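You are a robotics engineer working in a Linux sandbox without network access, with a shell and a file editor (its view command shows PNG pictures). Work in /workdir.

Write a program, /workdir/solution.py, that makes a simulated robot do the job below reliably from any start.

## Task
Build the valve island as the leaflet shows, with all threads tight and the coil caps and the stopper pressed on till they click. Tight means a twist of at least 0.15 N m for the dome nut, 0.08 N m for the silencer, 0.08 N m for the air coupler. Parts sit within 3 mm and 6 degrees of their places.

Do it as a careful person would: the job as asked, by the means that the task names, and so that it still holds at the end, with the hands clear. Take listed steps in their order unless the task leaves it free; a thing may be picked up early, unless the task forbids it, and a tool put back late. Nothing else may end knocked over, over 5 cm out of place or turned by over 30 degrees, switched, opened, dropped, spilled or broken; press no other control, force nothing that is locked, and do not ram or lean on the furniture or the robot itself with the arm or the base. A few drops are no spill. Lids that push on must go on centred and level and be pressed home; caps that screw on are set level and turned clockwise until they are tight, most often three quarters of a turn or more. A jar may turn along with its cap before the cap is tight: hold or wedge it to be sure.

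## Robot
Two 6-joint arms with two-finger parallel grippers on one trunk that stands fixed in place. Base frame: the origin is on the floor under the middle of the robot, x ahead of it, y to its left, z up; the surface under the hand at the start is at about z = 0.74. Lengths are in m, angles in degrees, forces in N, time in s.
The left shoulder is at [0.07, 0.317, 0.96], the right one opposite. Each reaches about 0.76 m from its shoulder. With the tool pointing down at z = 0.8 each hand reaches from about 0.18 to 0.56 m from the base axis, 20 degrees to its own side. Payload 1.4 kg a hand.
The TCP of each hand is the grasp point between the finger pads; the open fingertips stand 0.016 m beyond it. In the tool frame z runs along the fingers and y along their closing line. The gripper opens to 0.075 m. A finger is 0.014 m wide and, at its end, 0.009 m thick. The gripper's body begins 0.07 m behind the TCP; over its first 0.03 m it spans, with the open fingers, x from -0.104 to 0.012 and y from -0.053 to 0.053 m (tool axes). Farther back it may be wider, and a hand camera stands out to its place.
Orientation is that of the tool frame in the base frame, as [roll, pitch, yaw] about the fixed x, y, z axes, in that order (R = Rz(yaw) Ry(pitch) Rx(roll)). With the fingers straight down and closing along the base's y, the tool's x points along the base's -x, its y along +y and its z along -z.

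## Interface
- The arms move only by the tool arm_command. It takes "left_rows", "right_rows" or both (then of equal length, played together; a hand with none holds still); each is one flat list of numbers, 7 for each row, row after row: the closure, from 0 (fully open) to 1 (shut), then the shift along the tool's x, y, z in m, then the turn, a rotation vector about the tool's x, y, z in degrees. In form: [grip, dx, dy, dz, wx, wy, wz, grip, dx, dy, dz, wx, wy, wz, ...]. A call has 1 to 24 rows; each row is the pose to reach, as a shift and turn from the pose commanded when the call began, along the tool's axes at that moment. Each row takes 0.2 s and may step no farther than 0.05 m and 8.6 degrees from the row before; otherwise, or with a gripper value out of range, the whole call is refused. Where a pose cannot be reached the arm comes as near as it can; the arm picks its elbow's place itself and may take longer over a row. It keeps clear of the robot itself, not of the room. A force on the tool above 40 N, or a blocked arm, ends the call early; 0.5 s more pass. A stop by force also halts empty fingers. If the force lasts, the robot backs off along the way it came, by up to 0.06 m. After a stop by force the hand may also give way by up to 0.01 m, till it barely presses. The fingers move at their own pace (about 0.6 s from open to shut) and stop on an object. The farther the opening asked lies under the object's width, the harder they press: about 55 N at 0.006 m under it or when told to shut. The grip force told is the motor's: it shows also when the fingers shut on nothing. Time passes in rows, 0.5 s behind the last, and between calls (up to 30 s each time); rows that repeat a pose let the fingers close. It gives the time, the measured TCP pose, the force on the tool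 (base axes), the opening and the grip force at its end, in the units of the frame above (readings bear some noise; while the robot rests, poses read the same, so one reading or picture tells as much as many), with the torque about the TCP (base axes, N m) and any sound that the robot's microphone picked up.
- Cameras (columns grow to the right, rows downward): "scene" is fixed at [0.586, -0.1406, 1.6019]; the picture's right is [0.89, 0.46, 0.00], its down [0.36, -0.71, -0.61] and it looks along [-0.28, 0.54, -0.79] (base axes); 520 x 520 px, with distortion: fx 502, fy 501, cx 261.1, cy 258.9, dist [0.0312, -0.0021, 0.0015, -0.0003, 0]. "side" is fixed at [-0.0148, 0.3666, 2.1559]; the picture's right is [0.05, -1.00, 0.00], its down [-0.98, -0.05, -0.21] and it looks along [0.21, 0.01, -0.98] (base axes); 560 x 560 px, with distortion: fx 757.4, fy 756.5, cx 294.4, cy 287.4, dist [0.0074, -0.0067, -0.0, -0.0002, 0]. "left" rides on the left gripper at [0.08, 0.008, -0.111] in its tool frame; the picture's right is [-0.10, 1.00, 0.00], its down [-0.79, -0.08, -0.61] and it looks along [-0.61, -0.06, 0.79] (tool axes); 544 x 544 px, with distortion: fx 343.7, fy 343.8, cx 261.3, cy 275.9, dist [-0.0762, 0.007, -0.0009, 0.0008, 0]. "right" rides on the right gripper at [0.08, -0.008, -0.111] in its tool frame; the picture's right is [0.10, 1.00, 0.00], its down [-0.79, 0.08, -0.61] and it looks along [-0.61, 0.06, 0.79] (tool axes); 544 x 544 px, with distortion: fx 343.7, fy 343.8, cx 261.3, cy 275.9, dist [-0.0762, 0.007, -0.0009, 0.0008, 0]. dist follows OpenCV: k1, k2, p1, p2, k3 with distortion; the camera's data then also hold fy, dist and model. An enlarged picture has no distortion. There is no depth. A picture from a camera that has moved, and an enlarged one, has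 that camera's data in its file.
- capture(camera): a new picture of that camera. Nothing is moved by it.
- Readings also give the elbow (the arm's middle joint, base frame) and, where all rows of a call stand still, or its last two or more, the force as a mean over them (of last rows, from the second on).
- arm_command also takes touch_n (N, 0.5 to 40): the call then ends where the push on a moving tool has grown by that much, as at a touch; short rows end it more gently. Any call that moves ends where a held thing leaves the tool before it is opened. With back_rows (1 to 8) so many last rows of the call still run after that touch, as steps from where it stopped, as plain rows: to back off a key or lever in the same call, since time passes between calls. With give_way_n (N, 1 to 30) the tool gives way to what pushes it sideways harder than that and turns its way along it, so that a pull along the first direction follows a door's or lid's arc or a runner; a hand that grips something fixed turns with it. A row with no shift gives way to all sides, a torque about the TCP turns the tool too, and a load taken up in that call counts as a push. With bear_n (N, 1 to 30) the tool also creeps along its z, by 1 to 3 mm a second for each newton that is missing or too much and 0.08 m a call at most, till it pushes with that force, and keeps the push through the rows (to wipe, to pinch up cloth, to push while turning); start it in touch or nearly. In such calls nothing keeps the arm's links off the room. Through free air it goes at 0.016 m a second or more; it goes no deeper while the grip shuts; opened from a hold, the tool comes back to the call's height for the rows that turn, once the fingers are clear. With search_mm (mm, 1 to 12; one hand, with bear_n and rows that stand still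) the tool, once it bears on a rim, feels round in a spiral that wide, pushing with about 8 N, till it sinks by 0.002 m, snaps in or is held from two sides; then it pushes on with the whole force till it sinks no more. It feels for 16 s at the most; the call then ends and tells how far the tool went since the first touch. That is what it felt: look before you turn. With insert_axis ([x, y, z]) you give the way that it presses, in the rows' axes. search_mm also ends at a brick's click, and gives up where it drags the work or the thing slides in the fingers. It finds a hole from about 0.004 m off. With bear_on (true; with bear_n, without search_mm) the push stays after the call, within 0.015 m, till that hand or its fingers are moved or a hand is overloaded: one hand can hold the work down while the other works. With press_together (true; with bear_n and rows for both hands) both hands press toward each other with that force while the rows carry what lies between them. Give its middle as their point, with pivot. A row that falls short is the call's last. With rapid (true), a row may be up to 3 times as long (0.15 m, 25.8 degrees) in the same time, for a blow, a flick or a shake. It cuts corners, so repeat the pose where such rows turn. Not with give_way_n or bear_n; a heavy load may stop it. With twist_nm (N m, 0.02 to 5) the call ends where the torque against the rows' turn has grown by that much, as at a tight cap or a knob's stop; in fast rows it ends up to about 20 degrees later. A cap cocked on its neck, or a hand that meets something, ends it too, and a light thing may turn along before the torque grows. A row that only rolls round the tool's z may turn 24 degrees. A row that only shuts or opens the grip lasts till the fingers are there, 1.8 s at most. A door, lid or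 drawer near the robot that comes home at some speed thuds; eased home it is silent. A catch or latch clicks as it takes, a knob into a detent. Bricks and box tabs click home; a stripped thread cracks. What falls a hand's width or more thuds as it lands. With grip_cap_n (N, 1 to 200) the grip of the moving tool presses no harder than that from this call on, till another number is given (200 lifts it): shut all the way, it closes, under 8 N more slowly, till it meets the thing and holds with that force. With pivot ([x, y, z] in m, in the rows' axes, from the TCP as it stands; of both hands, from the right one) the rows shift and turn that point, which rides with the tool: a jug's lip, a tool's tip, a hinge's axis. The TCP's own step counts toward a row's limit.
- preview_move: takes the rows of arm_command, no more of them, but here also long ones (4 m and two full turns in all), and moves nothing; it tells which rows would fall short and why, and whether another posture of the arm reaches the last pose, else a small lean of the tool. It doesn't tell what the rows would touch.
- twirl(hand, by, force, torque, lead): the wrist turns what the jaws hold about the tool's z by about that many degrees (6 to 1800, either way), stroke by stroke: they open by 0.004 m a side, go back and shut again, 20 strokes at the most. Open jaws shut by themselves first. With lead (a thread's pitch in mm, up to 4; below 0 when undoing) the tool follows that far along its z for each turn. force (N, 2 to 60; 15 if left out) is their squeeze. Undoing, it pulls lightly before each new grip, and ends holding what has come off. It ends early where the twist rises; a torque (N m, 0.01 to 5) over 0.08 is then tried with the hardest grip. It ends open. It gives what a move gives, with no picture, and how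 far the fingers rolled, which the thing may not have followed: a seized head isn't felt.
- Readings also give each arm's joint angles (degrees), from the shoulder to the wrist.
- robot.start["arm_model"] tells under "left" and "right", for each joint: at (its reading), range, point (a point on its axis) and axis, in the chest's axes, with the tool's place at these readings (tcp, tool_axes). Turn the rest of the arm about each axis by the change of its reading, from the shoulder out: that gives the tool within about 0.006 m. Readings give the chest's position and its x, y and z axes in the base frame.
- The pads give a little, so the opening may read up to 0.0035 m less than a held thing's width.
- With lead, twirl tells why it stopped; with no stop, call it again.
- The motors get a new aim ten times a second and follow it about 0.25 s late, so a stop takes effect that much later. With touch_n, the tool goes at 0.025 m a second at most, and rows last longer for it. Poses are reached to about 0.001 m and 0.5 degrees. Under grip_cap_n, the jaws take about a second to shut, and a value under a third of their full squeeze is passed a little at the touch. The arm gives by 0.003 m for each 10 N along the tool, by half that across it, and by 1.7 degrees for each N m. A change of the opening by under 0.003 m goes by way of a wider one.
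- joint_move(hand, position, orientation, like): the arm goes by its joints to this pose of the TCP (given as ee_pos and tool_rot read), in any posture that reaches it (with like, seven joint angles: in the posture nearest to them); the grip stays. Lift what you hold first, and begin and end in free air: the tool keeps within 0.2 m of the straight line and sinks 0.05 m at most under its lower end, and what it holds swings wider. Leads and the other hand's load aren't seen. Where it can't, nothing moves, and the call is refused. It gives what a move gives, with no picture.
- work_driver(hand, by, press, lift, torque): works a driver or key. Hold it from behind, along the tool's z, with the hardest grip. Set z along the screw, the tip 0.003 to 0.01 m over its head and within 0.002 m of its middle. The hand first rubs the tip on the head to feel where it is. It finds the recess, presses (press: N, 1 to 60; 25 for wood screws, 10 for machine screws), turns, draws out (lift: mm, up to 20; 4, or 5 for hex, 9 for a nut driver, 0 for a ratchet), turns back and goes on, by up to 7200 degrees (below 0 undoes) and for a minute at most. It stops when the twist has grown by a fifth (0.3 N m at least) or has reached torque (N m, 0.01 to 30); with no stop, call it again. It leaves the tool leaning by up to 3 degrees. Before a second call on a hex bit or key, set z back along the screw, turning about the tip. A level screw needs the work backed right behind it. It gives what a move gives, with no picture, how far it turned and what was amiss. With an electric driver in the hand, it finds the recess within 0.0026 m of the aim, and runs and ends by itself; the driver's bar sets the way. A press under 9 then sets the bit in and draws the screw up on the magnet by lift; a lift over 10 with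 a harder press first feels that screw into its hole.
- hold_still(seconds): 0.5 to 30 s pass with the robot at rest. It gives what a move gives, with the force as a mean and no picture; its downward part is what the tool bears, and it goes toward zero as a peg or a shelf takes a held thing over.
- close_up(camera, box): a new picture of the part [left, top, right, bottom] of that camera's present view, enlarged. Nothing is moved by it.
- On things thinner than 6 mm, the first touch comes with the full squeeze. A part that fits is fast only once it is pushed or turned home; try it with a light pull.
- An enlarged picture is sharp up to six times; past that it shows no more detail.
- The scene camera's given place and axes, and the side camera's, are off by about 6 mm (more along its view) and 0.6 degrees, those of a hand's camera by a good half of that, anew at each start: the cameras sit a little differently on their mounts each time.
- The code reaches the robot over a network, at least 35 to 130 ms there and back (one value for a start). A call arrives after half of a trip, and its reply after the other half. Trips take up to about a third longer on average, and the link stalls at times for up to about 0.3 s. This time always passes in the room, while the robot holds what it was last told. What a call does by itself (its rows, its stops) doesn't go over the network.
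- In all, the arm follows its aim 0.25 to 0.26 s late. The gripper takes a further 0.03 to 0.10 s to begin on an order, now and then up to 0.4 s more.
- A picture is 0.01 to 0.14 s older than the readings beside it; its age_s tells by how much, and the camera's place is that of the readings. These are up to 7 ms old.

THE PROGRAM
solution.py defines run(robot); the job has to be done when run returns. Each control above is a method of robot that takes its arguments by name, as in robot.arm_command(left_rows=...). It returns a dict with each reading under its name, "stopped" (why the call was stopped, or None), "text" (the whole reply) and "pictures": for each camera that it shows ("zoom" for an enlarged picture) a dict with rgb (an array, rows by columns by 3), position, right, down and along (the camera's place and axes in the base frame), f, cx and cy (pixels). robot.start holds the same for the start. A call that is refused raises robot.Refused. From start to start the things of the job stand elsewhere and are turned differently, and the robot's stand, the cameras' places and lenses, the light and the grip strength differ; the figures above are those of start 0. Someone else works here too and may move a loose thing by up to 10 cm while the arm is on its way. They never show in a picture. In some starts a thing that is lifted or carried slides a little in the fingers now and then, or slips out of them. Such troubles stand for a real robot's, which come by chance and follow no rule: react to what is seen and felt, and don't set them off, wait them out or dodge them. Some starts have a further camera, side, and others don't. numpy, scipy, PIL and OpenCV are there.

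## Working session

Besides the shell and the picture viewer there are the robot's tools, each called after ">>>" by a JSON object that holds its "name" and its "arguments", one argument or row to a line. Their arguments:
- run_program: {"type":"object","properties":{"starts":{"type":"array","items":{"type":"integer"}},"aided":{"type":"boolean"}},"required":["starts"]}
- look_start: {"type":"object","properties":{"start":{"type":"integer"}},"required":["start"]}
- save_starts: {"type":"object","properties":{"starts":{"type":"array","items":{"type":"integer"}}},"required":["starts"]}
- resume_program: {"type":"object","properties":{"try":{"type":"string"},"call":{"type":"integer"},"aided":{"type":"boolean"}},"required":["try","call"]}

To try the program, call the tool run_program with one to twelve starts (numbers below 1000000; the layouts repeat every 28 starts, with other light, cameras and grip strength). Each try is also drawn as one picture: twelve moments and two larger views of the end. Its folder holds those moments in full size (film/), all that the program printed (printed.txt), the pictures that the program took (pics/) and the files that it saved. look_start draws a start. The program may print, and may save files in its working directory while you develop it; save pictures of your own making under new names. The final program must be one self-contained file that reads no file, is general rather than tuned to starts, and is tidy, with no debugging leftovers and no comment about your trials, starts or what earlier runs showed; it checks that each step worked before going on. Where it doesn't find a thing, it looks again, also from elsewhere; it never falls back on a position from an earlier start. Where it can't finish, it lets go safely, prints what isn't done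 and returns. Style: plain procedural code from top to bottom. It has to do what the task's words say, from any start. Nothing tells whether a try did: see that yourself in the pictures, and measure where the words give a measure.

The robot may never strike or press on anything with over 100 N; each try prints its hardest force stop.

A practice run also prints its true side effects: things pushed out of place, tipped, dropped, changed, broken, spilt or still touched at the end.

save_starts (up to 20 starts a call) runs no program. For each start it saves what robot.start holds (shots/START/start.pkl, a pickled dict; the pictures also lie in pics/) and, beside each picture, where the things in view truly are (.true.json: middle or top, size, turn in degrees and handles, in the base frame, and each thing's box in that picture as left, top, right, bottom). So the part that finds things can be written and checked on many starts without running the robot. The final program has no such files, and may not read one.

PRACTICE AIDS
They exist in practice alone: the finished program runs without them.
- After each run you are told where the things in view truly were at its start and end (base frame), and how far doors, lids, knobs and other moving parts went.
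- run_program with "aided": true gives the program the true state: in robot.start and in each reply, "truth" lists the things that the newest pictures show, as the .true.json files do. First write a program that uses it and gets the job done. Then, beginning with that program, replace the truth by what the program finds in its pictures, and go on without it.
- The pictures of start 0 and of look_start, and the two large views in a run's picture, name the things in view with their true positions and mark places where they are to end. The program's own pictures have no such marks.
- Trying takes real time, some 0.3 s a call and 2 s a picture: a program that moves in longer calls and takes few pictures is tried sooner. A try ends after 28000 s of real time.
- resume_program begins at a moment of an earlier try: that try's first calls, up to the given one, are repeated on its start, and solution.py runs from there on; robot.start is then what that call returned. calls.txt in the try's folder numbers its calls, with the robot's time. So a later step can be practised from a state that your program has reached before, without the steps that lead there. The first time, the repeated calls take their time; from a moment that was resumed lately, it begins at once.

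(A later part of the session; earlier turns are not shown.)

View /workdir/pics/s.png

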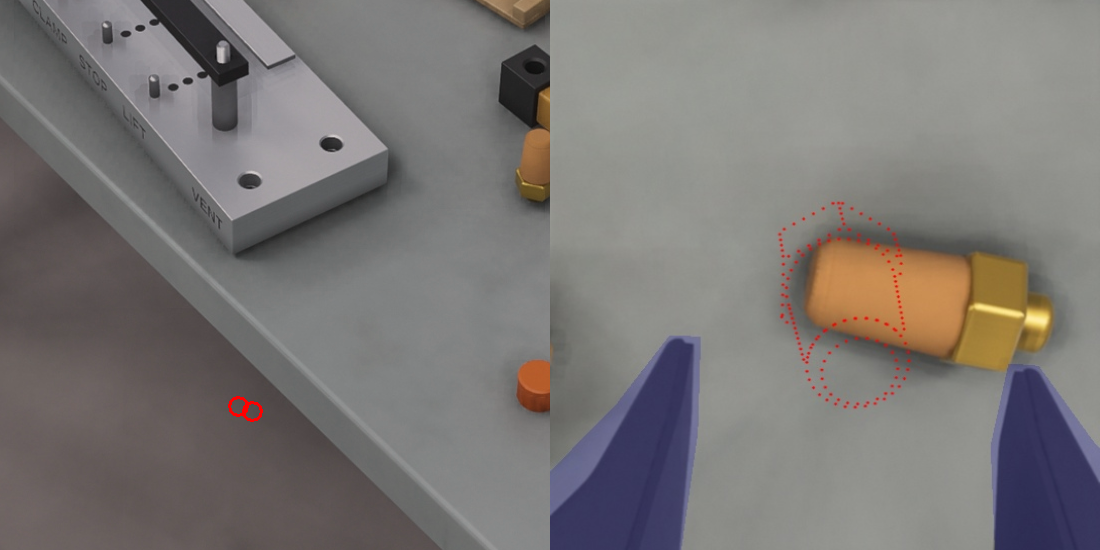

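```bash
cd /workdir; wc -l src/*.py dev/*.py | tail -50; cat src/a_geometry.py src/b_shapes.py
```

```text
    23 dev/cal3.py
    15 dev/cal4.py
    44 dev/colour0.py
    10 dev/data.py
    20 dev/det.py
    26 dev/det2.py
    34 dev/diag.py
    55 dev/dims.py
    40 dev/dims2.py
   238 dev/e1.py
    65 dev/e2.py
    61 dev/e3.py
   100 dev/e4.py
    10 dev/e5.py
    14 dev/e6.py
    20 dev/ed.py
   123 dev/eng0.py
    23 dev/exp1.py
    21 dev/exp10.py
    16 dev/exp11.py
    46 dev/exp12.py
    10 dev/exp13.py
    47 dev/exp2.py
    28 dev/exp3.py
    21 dev/exp4.py
    11 dev/exp5.py
    33 dev/exp6.py
    22 dev/exp7.py
    38 dev/exp8.py
    65 dev/exp9.py
    19 dev/gmm.py
    26 dev/inv.py
    11 dev/kin0.py
    53 dev/lag1.py
    32 dev/mkset.py
    28 dev/plan1.py
    28 dev/plan2.py
  2586 dev/prog.py
   127 dev/rig.py
    22 dev/self1.py
     6 dev/sh.py
    16 dev/sheet.py
     8 dev/show2.py
     5 dev/t.py
    58 dev/train.py
    29 dev/train2.py
    24 dev/truecam.py
     9 dev/tx.py
    67 dev/util.py
  7171 total
"""Builds the valve island with two soft arms, guided by the cameras on the hands.

The program calibrates each arm against the manifold, finds the parts by matching
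solid models to its pictures, plans grasps that suit both the pick and the fit,
and checks each part on the manifold before it goes on to the next.
"""
import itertools
import time
from types import SimpleNamespace as Record

import cv2
import numpy as np
from scipy.spatial.transform import Rotation

MM = 1e-3
DEG = np.pi / 180
TABLE = 0.74
UP = np.array([0.0, 0.0, 1.0])


# ---------------------------------------------------------------- poses

def turn(axis, angle):
    """Rotation about the x (0), y (1) or z (2) axis."""
    c, s = np.cos(angle), np.sin(angle)
    if axis == 0:
        return np.array([[1, 0, 0], [0, c, -s], [0, s, c]])
    if axis == 1:
        return np.array([[c, 0, s], [0, 1, 0], [-s, 0, c]])
    return np.array([[c, -s, 0], [s, c, 0], [0, 0, 1]])


def pose(R=np.eye(3), p=(0, 0, 0)):
    T = np.eye(4)
    T[:3, :3] = R
    T[:3, 3] = p
    return T


def inverse(T):
    return pose(T[:3, :3].T, -T[:3, :3].T @ T[:3, 3])


def apply(T, points):
    return points @ T[:3, :3].T + T[:3, 3]


def shift(x):
    """The pose for a shift and a rotation vector."""
    return pose(cv2.Rodrigues(np.array(x[3:6], float))[0], x[:3])


def unshift(T):
    return np.concatenate([T[:3, 3], Rotation.from_matrix(T[:3, :3]).as_rotvec()])


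def moved(T, step):
    return pose(T[:3, :3], T[:3, 3] + step)


def spun(T, angle, centre=None):
    """T turned about the vertical through centre."""
    centre = T[:3, 3] if centre is None else centre
    R = turn(2, angle)
    return pose(R @ T[:3, :3], centre + R @ (T[:3, 3] - centre))


def norm(v):
    return np.sqrt((np.asarray(v) ** 2).sum(-1))


def slope(function, x, columns=None):
    """Jacobian of a function by finite differences."""
    base = function(x)
    J = np.zeros((len(base), len(x)))
    for k in range(len(x)) if columns is None else columns:
        step = x.copy()
        step[k] += 1e-5
        J[:, k] = (function(step) - base) / 1e-5
    return J


def spread_about(T, centre, doubt):
    """The covariance, in a pose's own frame, of shifts along the base axes and turns about them through centre."""
    own = inverse(T) @ pose(p=centre)
    A = slope(lambda x: unshift(own @ shift(x) @ inverse(own)), np.zeros(6)) * doubt
    return A @ A.T


# ---------------------------------------------------------------- the arms

SIDE = {"left": 1, "right": -1}
LOWEST = np.array([-125, -80, 21, -88, -88, -118]) * DEG
HIGHEST = np.array([125, 115, 170, 88, 88, 118]) * DEG
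STIFFNESS = np.array([80.0, 80, 80, 10, 10, 10])
FINGERS_DOWN = np.diag([-1.0, 1, -1])
UPPER_ARM = 0.264
FOREARM = np.array([0.245, 0, 0.06])
WRIST = 0.0741
WRIST_TO_TCP = np.array([-0.044, 0, -0.1662])
FULL_OPENING = 0.075


def shoulder(hand):
    return np.array([0.06, 0.3 * SIDE[hand], 0.96])


def linkage(hand, q):
    """The TCP's pose, and each joint's axis and a point on it."""
    heading = turn(2, q[0])
    upper = heading @ turn(1, q[1])
    fore = upper @ turn(1, q[2] - np.pi / 2)
    pitch = fore @ turn(1, q[3] - np.pi / 2)
    roll = pitch @ turn(0, q[4]) @ turn(2, q[5])
    p0 = shoulder(hand)
    p1 = p0 + heading[:, 0] * 0.02
    p2 = p1 + upper[:, 2] * UPPER_ARM
    p3 = p2 + fore @ FOREARM
    p4 = p3 - pitch[:, 2] * WRIST
    axes = np.array([UP, heading[:, 1], heading[:, 1], heading[:, 1], pitch[:, 0], roll[:, 2]])
    return pose(roll @ FINGERS_DOWN, p4 + roll @ WRIST_TO_TCP), axes, np.array([p0, p1, p2, p3, p4, p4])


def forward(hand, q):
    return linkage(hand, q)[0]


def jacobian(hand, q):
    T, axes, points = linkage(hand, q)
    return np.vstack([np.cross(axes, T[:3, 3] - points).T, axes.T])


def backward(hand, T):
    """Joint angles for one TCP pose or for many; the elbow is straight where it is out of reach."""
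    R = T[..., :3, :3] @ FINGERS_DOWN
    wrist = T[..., :3, 3] - R @ WRIST_TO_TCP - shoulder(hand)
    heading = np.arctan2(wrist[..., 1], wrist[..., 0])
    c, s = np.cos(heading)[..., None], np.sin(heading)[..., None]
    ahead, across = c * R[..., 0, :] + s * R[..., 1, :], c * R[..., 1, :] - s * R[..., 0, :]
    pitch = np.arctan2(ahead[..., 2], R[..., 2, 2])
    out = np.hypot(wrist[..., 0], wrist[..., 1]) - 0.02 + WRIST * np.sin(pitch)
    up = wrist[..., 2] + WRIST * np.cos(pitch)
    fore = norm(FOREARM)
    bend = np.arccos(np.clip((out ** 2 + up ** 2 - UPPER_ARM ** 2 - fore ** 2) / (2 * UPPER_ARM * fore), -1, 1))
    lift = np.arctan2(out, up) - np.arctan2(fore * np.sin(bend), UPPER_ARM + fore * np.cos(bend))
    elbow = bend + np.arctan2(FOREARM[2], FOREARM[0])
    return np.stack([heading, lift, elbow, pitch + np.pi - lift - elbow,
                     -np.arcsin(np.clip(across[..., 2], -1, 1)), np.arctan2(across[..., 0], across[..., 1])], -1)


def weight_torque(q):
    """Torque of the arm's own weight on each joint, for one posture or for many."""
    lift, fore, pitch = q[..., 1], q[..., 1] + q[..., 2] - np.pi / 2, q[..., 1] + q[..., 2] + q[..., 3] - np.pi
    wrist = 0.147 * np.cos(pitch) - np.sin(pitch) * (1.02 + 0.55 * np.cos(q[..., 4]))
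    elbow = wrist + 20.6 * (FOREARM[0] * np.cos(fore) + FOREARM[2] * np.sin(fore))
    return np.stack([0 * lift, elbow + 8.16 * np.sin(lift), elbow, wrist,
                     -0.55 * np.sin(q[..., 4]) * np.cos(pitch), 0 * lift], -1)


def joints_read(reply, hand):
    q, side = np.array(reply[hand + "_joint angles"]) * DEG, SIDE[hand]
    return np.array([-side * q[0], q[1], q[3], q[4], side * (q[5] - np.pi / 2), side * q[6]])


def pointing(p, yaw, tilt=0.0):
    """Fingers down at p, the camera looking toward yaw; a positive tilt raises its gaze."""
    return pose(turn(2, yaw) @ turn(1, -tilt) @ FINGERS_DOWN, p)


# ---------------------------------------------------------------- solid models (given in mm)

def circle(n, phase=0.0):
    angle = phase + np.arange(n) * 2 * np.pi / n
    return np.c_[np.cos(angle), np.sin(angle)]


def prism(lower, upper, z0, z1, stuff, holes=(), round_=None):
    """A convex solid between two outlines. A hole is (x, y, radius, height of its floor)."""
    a = np.c_[lower, np.full(len(lower), z0)] * MM
    b = np.c_[upper, np.full(len(upper), z1)] * MM
    sides = np.cross(np.roll(a, -1, 0) - a, b - a)
    sides /= norm(sides)[:, None]
    corners = np.vstack([a, b])
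    middle = corners.mean(0)
    return Record(a=a, b=b, z0=z0 * MM, z1=z1 * MM, stuff=stuff, round=round_, corners=corners, middle=middle,
                  normals=np.vstack([UP, -UP, sides]), offsets=np.r_[z1 * MM, -z0 * MM, (sides * a).sum(1)],
                  holes=np.array(holes, float).reshape(-1, 4) * MM, radius=norm(corners - middle).max())


def rectangle(x0, x1, y0, y1):
    return np.array([[x0, y0], [x1, y0], [x1, y1], [x0, y1]], float)


def block(x0, x1, y0, y1, z0, z1, stuff, holes=()):
    return prism(rectangle(x0, x1, y0, y1), rectangle(x0, x1, y0, y1), z0, z1, stuff, holes)


def cone(r0, r1, z0, z1, stuff, at=(0, 0), bore=None):
    rim = circle(20) * 1.006
    holes = [(*at, *bore)] if bore else ()
    return prism(at + rim * r0, at + rim * r1, z0, z1, stuff, holes, np.array([*at, r0, r1]) * MM)


def hexagon(across_flats, z0, z1, stuff):
    outline = circle(6) * across_flats / np.sqrt(3)
    return prism(outline, outline, z0, z1, stuff)


def placed(solid, T):
    """A solid moved by a pose that keeps it upright."""
    a, b = apply(T, solid.a) / MM, apply(T, solid.b) / MM
    holes = np.insert(apply(T, solid.holes[:, [0, 1, 3]]), 2, solid.holes[:, 2], 1) / MM
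    round_ = None if solid.round is None else np.r_[apply(T, solid.middle)[:2], solid.round[2:]]
    return prism(a[:, :2], b[:, :2], a[0, 2], b[0, 2], solid.stuff, holes, round_)


def model(solids, sign=(), symmetry=1, lying=()):
    """sign: the stuffs that betray the thing; lying: the own directions that may point up, besides z."""
    corners = np.vstack([s.corners for s in solids])
    middle = (corners.min(0) + corners.max(0)) / 2
    parting = np.zeros((len(solids), len(solids), 4))
    for (i, a), (j, b) in itertools.permutations(enumerate(solids), 2):
        normals, offsets = np.vstack([a.normals, -b.normals]), np.r_[a.offsets, -b.offsets]
        k = ((b.corners @ normals.T).min(0) - (a.corners @ normals.T).max(0)).argmax()
        parting[i, j] = *normals[k], offsets[k]
    rims = [(i, np.c_[(x, y) + r * circle(12), np.full(12, z)], z == s.z1)
            for i, s in enumerate(solids) for x, y, r, floor in s.holes
            for z in (s.z1, s.z0)[:1 + (floor <= s.z0)] if r > 0]
    return Record(solids=solids, sign=sign, symmetry=symmetry, lying=np.array(lying, float).reshape(-1, 3),
                  corners=corners, middle=middle, radius=norm(corners - middle).max(), parting=parting, rims=rims,
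                  points=np.vstack([corners] + [rim for _, rim, _ in rims]),
                  ends=np.cumsum([0] + [len(s.corners) for s in solids] + [12] * len(rims)))


PLATE = 24
STATIONS = (-46, 0, 46)
STUDS = ((-80, -12), (80, -12))
VENTS = ((118, -22), (118, 22))
AIR_IN = (-118, -22)
FITTING = (-118, 22)
ROUND = 0
THREADED = ("nut", "silencer", "coupler")

MODELS = {
    "manifold": model(
        [block(-135, 135, -42, 42, 0, PLATE, "alu",
               [(x, y, 2.5, PLATE - 1) for x in STATIONS for y in (-20, -12, -4)]
               + [(x, y, 5, PLATE - 10) for x, y in (*VENTS, AIR_IN)]),
         block(-60, 60, 25, 41, PLATE, PLATE + 2, "alu")]
        + [cone(2.45, tip, low, high, "steel", (x, y)) for x in STATIONS for y in (-30, 6)
           for tip, low, high in ((2.45, PLATE, 34.7), (1.25, 34.7, 36))]
        + [cone(*sizes, "steel", at) for at in STUDS for sizes in ((6, 6, PLATE, 56), (2.9, 2.9, 56, 69.8), (2.9, 2, 69.8, 72.2))]
        + [cone(7.7, 7.7, PLATE, 35.5, "brass", FITTING), cone(7.8, 7.8, 35.5, 37.5, "blue", FITTING, (4.25, 36))],
        sign=["blue"]),
    "gasket": model(
        [block(-12, 12, -24, 24, 0, 3, "green",
               [(0, y, 2.95, 0) for y in (-18, 18)] + [(0, y, 2.2, 0) for y in (-8, 0, 8)])],
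        sign=["green"], symmetry=2),
    "valve": model(
        [block(-11, 11, -24, 24, 0, 30, "white"), block(-11, 11, 24, 50, 0, 11.8, "blue"),
         cone(4.4, 4.4, 11.8, 46.8, "brass", (0, 37)), cone(4.4, 3.4, 46.8, 48, "brass", (0, 37))],
        sign=["blue", "brass"], lying=[(1, 0, 0), (-1, 0, 0), (0, 1, 0)]),
    "bar": model(
        [block(-89, 89, -8, 8, 0, 8, "black", [(x, 0, 3.35, 0) for x in (-80, 80)])],
        sign=["black"], symmetry=2, lying=[(0, 1, 0)]),
    "nut": model(
        [cone(7.1, 7.1, 0, 0.9, "brass"), hexagon(10, 0.9, 9, "brass"),
         cone(4.8, 3.9, 9, 11.7, "brass"), cone(3.9, 1.6, 11.7, 13, "brass")],
        sign=["brass"], symmetry=6, lying=[(0, 1, 0.25)]),
    "coil": model(
        [block(-11, 11, -12, 12, 0, 26, "black", [(0, 0, 4.9, 0)]), block(-9.4, 9.4, 12, 24, 4.5, 22.3, "amber")],
        sign=["amber"], lying=[(1, 0, 0), (0, 1, 0)]),
    "cap": model(
        [cone(9, 9, 0, 12, "orange"), cone(9, 8, 12, 13, "orange")],
        sign=["orange"], symmetry=ROUND, lying=[(0, 1, 0)]),
    "silencer": model(
        [cone(4.4, 4.4, 0, 6, "brass"), hexagon(17, 6, 15, "brass"),
         cone(8, 6.8, 15, 36, "copper"), cone(6.8, 5, 36, 38, "copper")],
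        sign=["copper"], symmetry=6, lying=[(0, 1, 0.06)]),
    "coupler": model(
        [cone(4.5, 4.5, 0, 6, "brass"), hexagon(17, 6, 15, "brass"),
         cone(8.5, 8.5, 15, 18, "steel"), cone(10.85, 10.85, 18, 41.8, "steel", bore=(4.9, 30))],
        sign=["brass"], symmetry=6, lying=[(0, 1, 0)]),
    "stopper": model(
        [cone(3.9, 3.9, 0, 11, "red"), cone(7.5, 7.5, 11, 26, "red")],
        sign=["red"], symmetry=ROUND, lying=[(0, 1, 0), (0, 0, -1)]),
    "long rest": model(
        [block(-64, 64, -20, 20, 0, 6, "wood")] + [block(x, x + 8, -20, 20, 6, 14, "wood") for x in (-64, 56)],
        sign=["wood"], symmetry=2),
    "wide rest": model(
        [block(-60, 60, -25, 25, 0, 6, "wood")] + [block(x, x + 8, -25, 25, 6, 12, "wood") for x in (-60, -4, 52)],
        sign=["wood"], symmetry=2),
    "holder": model(
        [block(-96, 96, -20, 20, 0, 16, "slate", [(x, 0, 5, 5) for x in (-76.5, -25.5, 25.5, 76.5)])],
        sign=["slate"], symmetry=2),
    "driver": model(
        [cone(6.7, 6.7, 0, 26, "steel"), cone(3.8, 3.8, 26, 127, "steel"), cone(11.5, 12.5, 127, 149, "green"),
         cone(12.5, 16.3, 149, 175, "rubber"), cone(16.3, 16.7, 175, 211, "rubber"), cone(16.7, 11.5, 211, 229, "green")],
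        sign=["rubber"], symmetry=ROUND, lying=[(0, 1, -0.055)]),
    "leaflet": model(
        [prism(rectangle(-211, 211, 0, 220), rectangle(-211, 211, 150, 152), 0, 260, "white")],
        sign=["white"]),
}


def finger(side, width):
    """One finger in the tool frame, from its tip back to the carriage."""
    sections = [(15.3, -6, 5.6, 0, 1.9), (0, -14, 6.2, 0.5, 5.8), (-12, -27, 6.6, 1, 10),
                (-28, -47, 7.2, 1.6, 15.5), (-44, -95, 8, 2.2, 21), (-54, -95, 8.5, 2.6, 24), (-72, -95, 8.5, 2.6, 24)]
    outlines = [rectangle(x0, x1, *sorted(side * (width / 2 / MM + np.array([y0, y1]))))
                for _, x0, x1, y0, y1 in sections]
    return [prism(outlines[k + 1], outlines[k], sections[k + 1][0], sections[k][0], "black")
            for k in range(len(sections) - 1)]


def gripper(width):
    """The solids of the gripper that its own camera sees; the fingertips come first."""
    near, far = finger(1, width), finger(-1, width)
    carriage = block(-2, 9, -width / 2 / MM - 24, width / 2 / MM + 24, -76, -62, "black")
    return [near[0], far[0], *near[1:], *far[1:], carriage, block(-104, 12, -54, 54, -200, -72, "black")]


PLATFORM_TILES = [model([block(x, x + 85, y, y + 87, 793, 869, "black")]) for x in (-85, 0, 85) for y in range(-435, 435, 87)]
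```

```bash
cd /workdir; cat src/f_motion.py src/j_grasps.py
```

```text
# ---------------------------------------------------------------- moving the soft arms
#
# A joint rests off its command by a bias and by its friction. A second filter learns both for each arm,
# with the shifts that the controller adds to its aim, and each row is commanded that much beyond its goal.

LAG_USUAL = np.r_[np.zeros(15), np.array([0.33, 0.6, 0.45, 0.62, 0.62, 0.52]) * DEG, np.array([0.06, 0.05, 0.1]) * DEG]
LAG_DOUBT = np.r_[np.full(3, 5 * MM), np.full(3, 0.5 * DEG), np.array([0.1, 0.3, 0.3, 0.3, 0.3, 0.3, 0.06, 0.1, 0.5]) * DEG,
                  np.array([0.12, 0.35, 0.25, 0.2, 0.2, 0.2, 0.03, 0.04, 0.1]) * DEG]
AIM_LOST = np.diag(np.r_[np.full(3, 10 * MM), np.full(3, 1.5 * DEG)]) ** 2
AIM_SCATTER = np.diag(np.r_[0.5 * MM, 0.5 * MM, 0.75 * MM, np.full(3, 0.15 * DEG)]) ** 2
PRESLIDING = 0.13 * DEG
WRIST_DELAY = np.array([0, 0, 0, 1, 1, 1]) * 0.4
SETTLING_TIME = 1.15
NO_PUSH = np.zeros(6)


def lag_terms(q, lean):
    """The lag of each joint behind its command is this matrix times the arm's lag parameters."""
    load = np.diag(weight_torque(q))[:, 1:4]
    return np.hstack([np.zeros((6, 6)), np.eye(6), load, -np.diag(lean), -abs(load) * np.reshape(lean, (6, 1))])


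def new_arm(hand, start):
    q = joints_read(start, hand)
    return Record(q=q, aim=forward(hand, q), lean=np.zeros(6), run_in=np.zeros(6),
                  opening=FULL_OPENING, width=start[hand + "_gripper_width"],
                  lag=LAG_USUAL.copy(), lag_doubt=np.diag(LAG_DOUBT) ** 2, mount=camera_mount(hand),
                  force=np.zeros(3), moment=np.zeros(3), calibrated=False, load=np.zeros((0, 3)))


def learn_lag(arm, hand, free):
    """Compares where the joints came to rest with their command, and judges from that which way they lean."""
    command = backward(hand, arm.aim)
    friction = -lag_terms(arm.q, np.ones(6))[:, 15:] @ arm.lag[15:]
    A = lag_terms(arm.q, arm.lean)
    A[:, :6] = np.linalg.pinv(jacobian(hand, command), 0.01)
    gap = arm.q - command - A @ arm.lag
    noise = A[:, :6] @ AIM_SCATTER @ A[:, :6].T + np.diag(0.05 * DEG + friction * np.exp(-arm.run_in / (0.35 * DEG))) ** 2
    if free and gap @ np.linalg.solve(A @ arm.lag_doubt @ A.T + noise, gap) > 20:
        free = (abs(arm.q - command - lag_terms(arm.q, np.zeros(6)) @ arm.lag) > friction + 0.5 * DEG).any()
        arm.lag_doubt[:3, :3] += AIM_LOST[:3, :3] * (1 if free else 0.04)
    if free:
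        gain = arm.lag_doubt @ A.T @ np.linalg.inv(A @ arm.lag_doubt @ A.T + noise)
        arm.lag = arm.lag + gain @ gap
        arm.lag_doubt = arm.lag_doubt - gain @ A @ arm.lag_doubt
        arm.aim = pose(shift(arm.lag[:6])[:3, :3] @ arm.aim[:3, :3], arm.aim[:3, 3] + arm.lag[:3])
        arm.lag[:6] = 0
    bias = lag_terms(arm.q, np.zeros(6)) @ arm.lag
    felt = np.clip((backward(hand, arm.aim) + bias - arm.q) / np.maximum(friction, 0.1 * DEG), -1, 1)
    arm.run_in = arm.run_in * free
    arm.lean = np.where(arm.run_in > 0.6 * DEG, arm.lean, felt)


def take_readings(cell, reply):
    cell.clock = reply["clock"] - time.process_time()
    cell.sounds += reply["text"].partition("heard:")[2].partition("\n")[0]
    for hand, arm in cell.arms.items():
        q = joints_read(reply, hand)
        age_calibration(cell, hand, norm(q - arm.q))
        arm.q, arm.width = q, reply[hand + "_gripper_width"]
        arm.force = np.array(reply.get(hand + "_mean force", reply[hand + "_ft_force"]))
        arm.moment = np.array(reply[hand + "_moment"])


def lose_aim(cell, hand):
    """After a stop, or a move that the robot made by itself, its aim is only known to be near the tool."""
    arm = cell.arms[hand]
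    arm.aim, arm.lean, arm.run_in = forward(hand, arm.q), np.zeros(6), np.zeros(6)
    arm.lag_doubt[:6, :6] += AIM_LOST


def row(q, opening=None, push=NO_PUSH):
    """One row of a move: joint readings to reach, the fingers' opening, and a force and torque to exert."""
    return Record(q=q, opening=opening, push=push)


def drive(cell, hand, rows, free=True, **options):
    """Plays rows; free tells that they end touching nothing. Gives whether twist_nm ended them; other stops are mishaps."""
    arm = cell.arms[hand]
    q, lean, run_in, last, opening = arm.q, arm.lean, arm.run_in, arm.aim, arm.opening
    steps = []
    for r in rows:
        step = r.q - q
        run_in = np.where(step * lean >= 0, run_in, 0) + abs(step)
        q, lean = r.q, np.clip(lean + step / PRESLIDING, -1, 1)
        command = q - lag_terms(q, lean) @ arm.lag + WRIST_DELAY * step * (r is not rows[-1])
        if r.push.any():
            command = command + jacobian(hand, q).T @ r.push / STIFFNESS
        goal = forward(hand, np.clip(command, LOWEST - [0, 0, 6 * DEG, 0, 0, 0], HIGHEST))
        opening = opening if r.opening is None else r.opening
        gap = unshift(inverse(last) @ goal)
        n = int(max(norm(gap[:3]) / 0.049, norm(gap[3:]) / (8.5 * DEG))) + 1
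        steps += [(last @ shift(gap * (k + 1) / n), opening) for k in range(n)]
        last = goal
    travel = norm(q - arm.q)
    for first in range(0, len(steps), 24):
        numbers, back, began = [], inverse(arm.aim), cell.clock
        for goal, opening in steps[first:first + 24]:
            x = unshift(back @ goal)
            numbers += [np.clip(1 - opening / FULL_OPENING, 0, 1), *x[:3], *(x[3:] / DEG)]
        reply = cell.robot.arm_command(**{hand + "_rows": [float(x) for x in numbers]}, **options)
        take_readings(cell, reply)
        way = (goal - arm.aim)[:3, 3]
        carry = np.eye(len(arm.lag))
        carry[:3, 3:6] = np.cross(way, np.eye(3))
        arm.lag_doubt = carry @ arm.lag_doubt @ carry.T
        arm.aim, arm.opening = goal, opening
        if reply["stopped"] or "out of reach" in reply["text"]:
            lose_aim(cell, hand)
            if "twist_nm" in options and reply["stopped"] and "left the tool" not in reply["stopped"]:
                return True
            raise RuntimeError(reply["stopped"] or "a pose was out of reach")
        cell.extra = cell.clock - began - 0.2 * len(numbers) / 7
        if cell.extra > SETTLING_TIME:
            arm.lag_doubt[:3, :3] += np.eye(3) * min(MM + 0.03 * norm(way), 0.01) ** 2
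    arm.lean, arm.run_in = lean, run_in
    arm.lag_doubt += np.diag(np.r_[np.full(3, 0.2 * MM), np.zeros(3), np.full(6, 0.08 * DEG * np.sqrt(travel + 0.02)), np.zeros(12)]) ** 2
    learn_lag(arm, hand, free and arm.force[2] < 3)
    return False


def straight(cell, hand, start, end, steps):
    """Joint readings along a straight line between two true tool poses; steps are fractions of the way."""
    turning = unshift(inverse(start) @ end)[3:]
    poses = np.array([pose(start[:3, :3] @ shift([0, 0, 0, *turning * k])[:3, :3], start[:3, 3] + (end - start)[:3, 3] * k)
                      for k in [0.0, *steps]])
    lean = np.clip(np.diff(joints_for(cell, hand, poses), axis=0) / PRESLIDING, -1, 1)
    return list(joints_for(cell, hand, poses[1:], lean))


def paced(length, first, top, last):
    """Fractions of a way for rows whose steps grow from first up to top and shrink again to last."""
    marks, step = [0.0], first / 2
    while marks[-1] < length:
        step = min(2 * step, top, max(last, (length - marks[-1]) / 2.2))
        marks.append(marks[-1] + step)
    return np.array(marks[1:] or [1.0]) / (marks[-1] or 1.0)


def swing(hand, start, end):
    """Joint readings on the direct way between two postures, one for each row."""
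    poses = [forward(hand, start + (end - start) * k / 6) for k in range(7)]
    gaps = np.array([unshift(inverse(a) @ b) for a, b in zip(poses, poses[1:])])
    n = int(6 * max(norm(gaps[:, :3]).max() / 0.045, norm(gaps[:, 3:]).max() / (7.8 * DEG))) + 1
    return [start + (end - start) * (k + 1) / n for k in range(n)]


# ---------------------------------------------------------------- choosing grasps
#
# A part goes to its seat in one grasp where that suits both ends. Otherwise it is taken
# in any way that works, and set down upright on a free spot from which a good grasp is open.

TIP = 16 * MM
HOVER = 35 * MM
TIP_CORNERS = np.array([[x, y, TIP] for x in (-6 * MM, 6 * MM) for y in (-0.5, 0.5)])
RELAY_COST = 3.5


def site(point, line, width, floor, force=30, cost=0.0):
    """Where a part is gripped: the point, the closing line's angle about z, the width, the tips' lowest height."""
    return Record(point=np.array(point) * MM, line=line * DEG, width=width * MM, floor=floor * MM, force=force, cost=cost)


SITES = {
    "gasket": [site((0, 0, 1.5), 90, 48, 0, 20), site((0, 0, 1.5), 0, 24, 0, 20, 1.0)],
    "valve": [site((0, 3, 21), 0, 22, 10)],
    "bar": [site((0, 0, 4), 90, 16, 1, 40)],
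    "nut": [site((0, 0, 5.5), 90, 10, 3.5)],
    "coil": [site((0, 0, 18), 0, 22, 9)],
    "cap": [site((0, 0, 7), 0, 18, 2.5)],
    "silencer": [site((0, 0, 11), 90, 17, 9)],
    "coupler": [site((0, 0, 31), 0, 21.8, 20)],
    "stopper": [site((0, 0, 19), 0, 15, 12.5)],
}
SPARE_SITES = {
    "gasket": [site((0, y, 1.5), 0, 24, 0, 20, 0.5) for y in (-16, 16)],
    "valve": [site((0, y, 23), 0, 22, 12, 50, 1.0) for y in (-16, 17)] + [site((0, 37, 40), line, 8.7, 33, 50, 2.5) for line in range(0, 180, 30)],
    "bar": [site((x, 0, 4), 90, 16, 1, 55, abs(x) / 30) for x in (-50, -25, 25, 50)],
    "silencer": [site((0, 0, 25), 0, 15, 17, cost=1.0)],
    "coil": [site((0, 6, 18), 90, 36, 9, cost=0.5), site((0, 18, 15), 0, 18.8, 7, cost=1.5)],
}
TILT_COST = {"gasket": 4, "valve": 1, "bar": 3, "nut": 6, "coil": 1, "cap": 2, "silencer": 6, "coupler": 6, "stopper": 2}


def grasp_at(place, flip, tilt, lean=0.0, skew=0.0):
    """The tool's pose in the part's frame: tilted about the closing line, and leaning or skewed away from square."""
    R = turn(2, place.line + (flip - 0.5) * np.pi + skew) @ turn(0, lean) @ turn(1, -tilt) @ FINGERS_DOWN
    G = pose(R, place.point - R[:, 2] * (7 + 7 * abs(tilt)) * MM)
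    lowest = apply(G, TIP_CORNERS * [1, place.width + 8 * MM, 1])[:, 2].min()
    return moved(G, UP * max(place.floor - lowest, 0))


def grasps_for(kind, rough):
    """The ways to hold a part; the rough ones serve only to move it on the table."""
    flips = (0, 1) if MODELS[kind].symmetry == 1 else (0,)
    tilts = [-38, -30, -22, -12, 0, 12, 25, 35, 44, 51, 57, 63] if rough else [-22, -12, 0, 12, 25, 35]
    twists = [(lean, skew) for lean in (0, -12, 12, -24, 24) for skew in (0, -14, 14, -26, 26)] if rough else [(0, 0)]
    grasps = []
    for place, flip, tilt in itertools.product(SITES[kind] + SPARE_SITES.get(kind, []) * rough, flips, np.array(tilts) * DEG):
        square = grasp_at(place, flip, tilt)
        for lean, skew in np.array(twists) * DEG:
            if (skew == 0 or MODELS[kind].symmetry in (1, 2)) and (lean == 0 or kind != "gasket") and abs(lean) * place.width < 10 * MM:
                cost = place.cost + (1.5 if rough else TILT_COST[kind]) * abs(tilt) + 14 * abs(lean) + 9 * abs(skew)
                grasps.append(Record(site=place, held=square, taken=grasp_at(place, flip, tilt, lean, skew), cost=cost,
                                     opening=place.width + (abs(lean) + abs(skew)) * 22 * MM))
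    return grasps


GRASPS = {(kind, rough): grasps_for(kind, rough) for kind in SITES for rough in (False, True)}


def copies(repeats):
    """The turns about z under which a part stays the same."""
    return np.array([pose(turn(2, angle)) for angle in np.arange(repeats or 24) * 2 * np.pi / (repeats or 24)])


def backed_off(poses, distance):
    """Tool poses drawn back from a part: straight up, or along the fingers where they point down toward the robot."""
    back = -poses[..., :3, 2]
    near = (poses[..., 0, 3] < 0.21) & (abs(poses[..., 1, 3]) < 0.48) & (back[..., 0] > 0)
    poses = poses.copy()
    poses[..., :3, 3] += distance * np.where(near[..., None], back, UP)
    return poses


def pose_costs(cell, hand, poses, opening, columns):
    """How awkward each tool pose is, along with the way to it; infinite where it cannot be had."""
    balls = hand_balls(opening)
    q, above = joints_for(cell, hand, poses), joints_for(cell, hand, backed_off(poses, HOVER))
    room = np.minimum(room_in_joints(q), room_in_joints(above))
    good = np.flatnonzero((room > 0) & (q[:, 0] * SIDE[hand] > -80 * DEG) & (above_table(poses, balls * [1, 1, 1, 0]) > -3 * MM))
    gaps = np.minimum(clearance(columns, poses[good], balls), above_table(poses[good], balls[balls[:, 2] < -0.015]) + 2 * MM)
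    near = (gaps > -1.5 * MM) & (poses[good, 0, 3] < 0.36)
    gaps[near] -= ~(clear_of_itself(hand, q[good[near]]) & clear_of_itself(hand, above[good[near]]))
    costs = np.full(len(poses), np.inf)
    costs[good] = (np.where(gaps > -1.5 * MM, 3 * np.exp(-gaps / (3 * MM)), np.inf) + 3 * np.exp(-room[good] / (8 * DEG))
                   + 0.15 * q[good, 5] ** 2)
    return costs


def grasp_costs(cell, hand, grasps, poses, margin, columns, taking=False):
    """The cost of the hand's pose for each grasp (rows) with the part at each pose (columns)."""
    tools = poses @ np.array([grasp.taken if taking else grasp.held for grasp in grasps])[:, None]
    openings = np.round([(grasp.opening if taking else grasp.site.width) / (2 * MM) for grasp in grasps]) * 2 * MM
    costs = np.empty(tools.shape[:2])
    for opening in np.unique(openings):
        some = openings == opening
        costs[some] = pose_costs(cell, hand, tools[some].reshape(-1, 4, 4), opening + 2 * margin, columns).reshape(some.sum(), -1)
    return costs


def seating_costs(cell, hand, seat, columns):
    """The cost of each good grasp at a seat, and the part's best pose there in the manifold's frame."""
    grasps = GRASPS[seat.kind, False]
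    poses = seat.pose @ copies(ROUND if seat.kind in THREADED else MODELS[seat.kind].symmetry)
    costs = grasp_costs(cell, hand, grasps, manifold_pose(cell) @ poses, 2.5 * MM, columns)
    if seat.kind in THREADED:
        costs = np.mean([np.roll(costs, k, 1) for k in range(5)], 0)
    return costs.min(1) + [grasp.cost for grasp in grasps], poses[costs.argmin(1)]


def taking_costs(cell, hand, thing, grasps, columns):
    """The cost of each grasp where a part now is, and which of its like poses that refers to; those like a failed one cost more."""
    poses = thing.pose @ copies(MODELS[thing.kind].symmetry)
    tools = poses @ np.array([grasp.taken for grasp in grasps])[:, None]
    costs = grasp_costs(cell, hand, grasps, poses, 5 * MM, columns, True) + 0.3 * norm(joints_for(cell, hand, tools) - cell.arms[hand].q)
    for failed in cell.tried:
        costs += 2.5 * np.exp(-norm((tools - failed)[..., :3, 3]) / 0.04 - ((tools - failed)[..., :3, :3] ** 2).sum((-1, -2)) / 1.5)
    return costs.min(1), poses[costs.argmin(1)]


def working_hands(cell):
    return [hand for hand, arm in cell.arms.items() if arm.calibrated]


def plan_direct(cell, thing, seat):
    """The best single grasp from a part's place to its seat."""
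    columns, grasps = obstacles(cell, [thing]), GRASPS[thing.kind, False]
    plans = []
    for hand in working_hands(cell):
        there, starts = taking_costs(cell, hand, thing, grasps, columns)
        back, goals = seating_costs(cell, hand, seat, columns)
        k = (there + back).argmin()
        plans.append(Record(cost=there[k] + back[k], hand=hand, thing=thing, grasp=grasps[k], start=starts[k], seat=goals[k], spot=None))
    return min(plans, key=lambda plan: plan.cost)


def free_spots(cell, thing, columns):
    """A few places on the table, well apart, with room round them and within easy reach."""
    places = table_places(cell.bench, (-0.42, 0.42), (-0.08, 0.24), 0.015)
    reach = np.array([norm((places - shoulder(hand))[:, :2]) for hand in working_hands(cell)])
    merits = np.minimum(gap_to(columns, places + [0, 0, 2 * MM]), 0.08) - 0.25 * abs(reach - 0.38).min(0)
    merits += 0.015 * (reach.max(0) < 0.5) - (places[:, 0] < 0.25)
    spots = []
    for k in np.argsort(-merits)[:500]:
        if len(spots) < 9 and all(norm(places[k] - spot) > 0.07 for spot in spots):
            spots.append(places[k])
    return spots


def body_balls(kind):
    """Points all over a part's outline, as balls without size."""
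    solids = MODELS[kind].solids
    points = [np.linspace(a, b, int(norm(b - a) / (8 * MM)) + 2)[1:] for s in solids for ring in (s.a, s.b)
              for a, b in zip(ring[::1 + len(ring) // 8], np.roll(ring[::1 + len(ring) // 8], 1, 0))]
    return np.c_[np.vstack(points), np.zeros(sum(map(len, points)))]


def plan_relay(cell, thing, seat):
    """The best way to set a part down on a spot from which it can go to its seat."""
    columns, kind = obstacles(cell, [thing]), thing.kind
    good, rough = GRASPS[kind, False], GRASPS[kind, True]
    spots = free_spots(cell, thing, columns)
    attitudes = [np.eye(4)] + [resting(MODELS[kind], thing.pose[2, :3])] * int(thing.pose[2, 2] < 0.7)
    poses = np.array([pose(turn(2, yaw), spot) @ T for T in attitudes for spot in spots for yaw in np.arange(12) * 30 * DEG])
    onward = np.min([(grasp_costs(cell, hand, good, poses[:12 * len(spots)], 5 * MM, columns)
                      + seating_costs(cell, hand, seat, columns)[0][:, None]).min(0) for hand in working_hands(cell)], 0)
    repeats = MODELS[kind].symmetry or 12
    onward = np.tile(onward.reshape(-1, repeats, 12 // repeats).min(1), repeats).ravel()
    onward = np.r_[np.minimum(onward, 30), np.full(len(poses) - len(onward), 40)]
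    gaps = clearance(columns, poses, body_balls(kind))
    onward += np.where(gaps > 8 * MM, 3 * np.exp(-gaps / (8 * MM)), np.inf)
    best = Record(cost=np.inf)
    for hand in working_hands(cell):
        there, starts = taking_costs(cell, hand, thing, rough, columns)
        there += [grasp.cost for grasp in rough]
        order = [k for k in np.argsort(there) if there[k] < np.inf]
        order = list({id(rough[k].held): k for k in order[::-1]}.values())
        for k in sorted(order, key=lambda k: there[k])[:14]:
            costs = there[k] + grasp_costs(cell, hand, [rough[k]], poses, 4 * MM, columns)[0] + onward
            costs += 2 * norm(poses[:, :3, 3] - thing.pose[:3, 3]) + RELAY_COST
            if costs.min() < best.cost:
                best = Record(cost=costs.min(), hand=hand, thing=thing, grasp=rough[k], start=starts[k], seat=None, spot=poses[costs.argmin()])
    return best


def plan_move(cell, things, seat):
    """The cheapest next move that brings one of some like parts to a seat or nearer to it, or None."""
    best = min((plan_direct(cell, thing, seat) for thing in things), key=lambda plan: plan.cost)
    if best.cost > RELAY_COST + 2:
        best = min([best] + [plan_relay(cell, thing, seat) for thing in things], key=lambda plan: plan.cost)
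    return best if best.cost < np.inf else None
```

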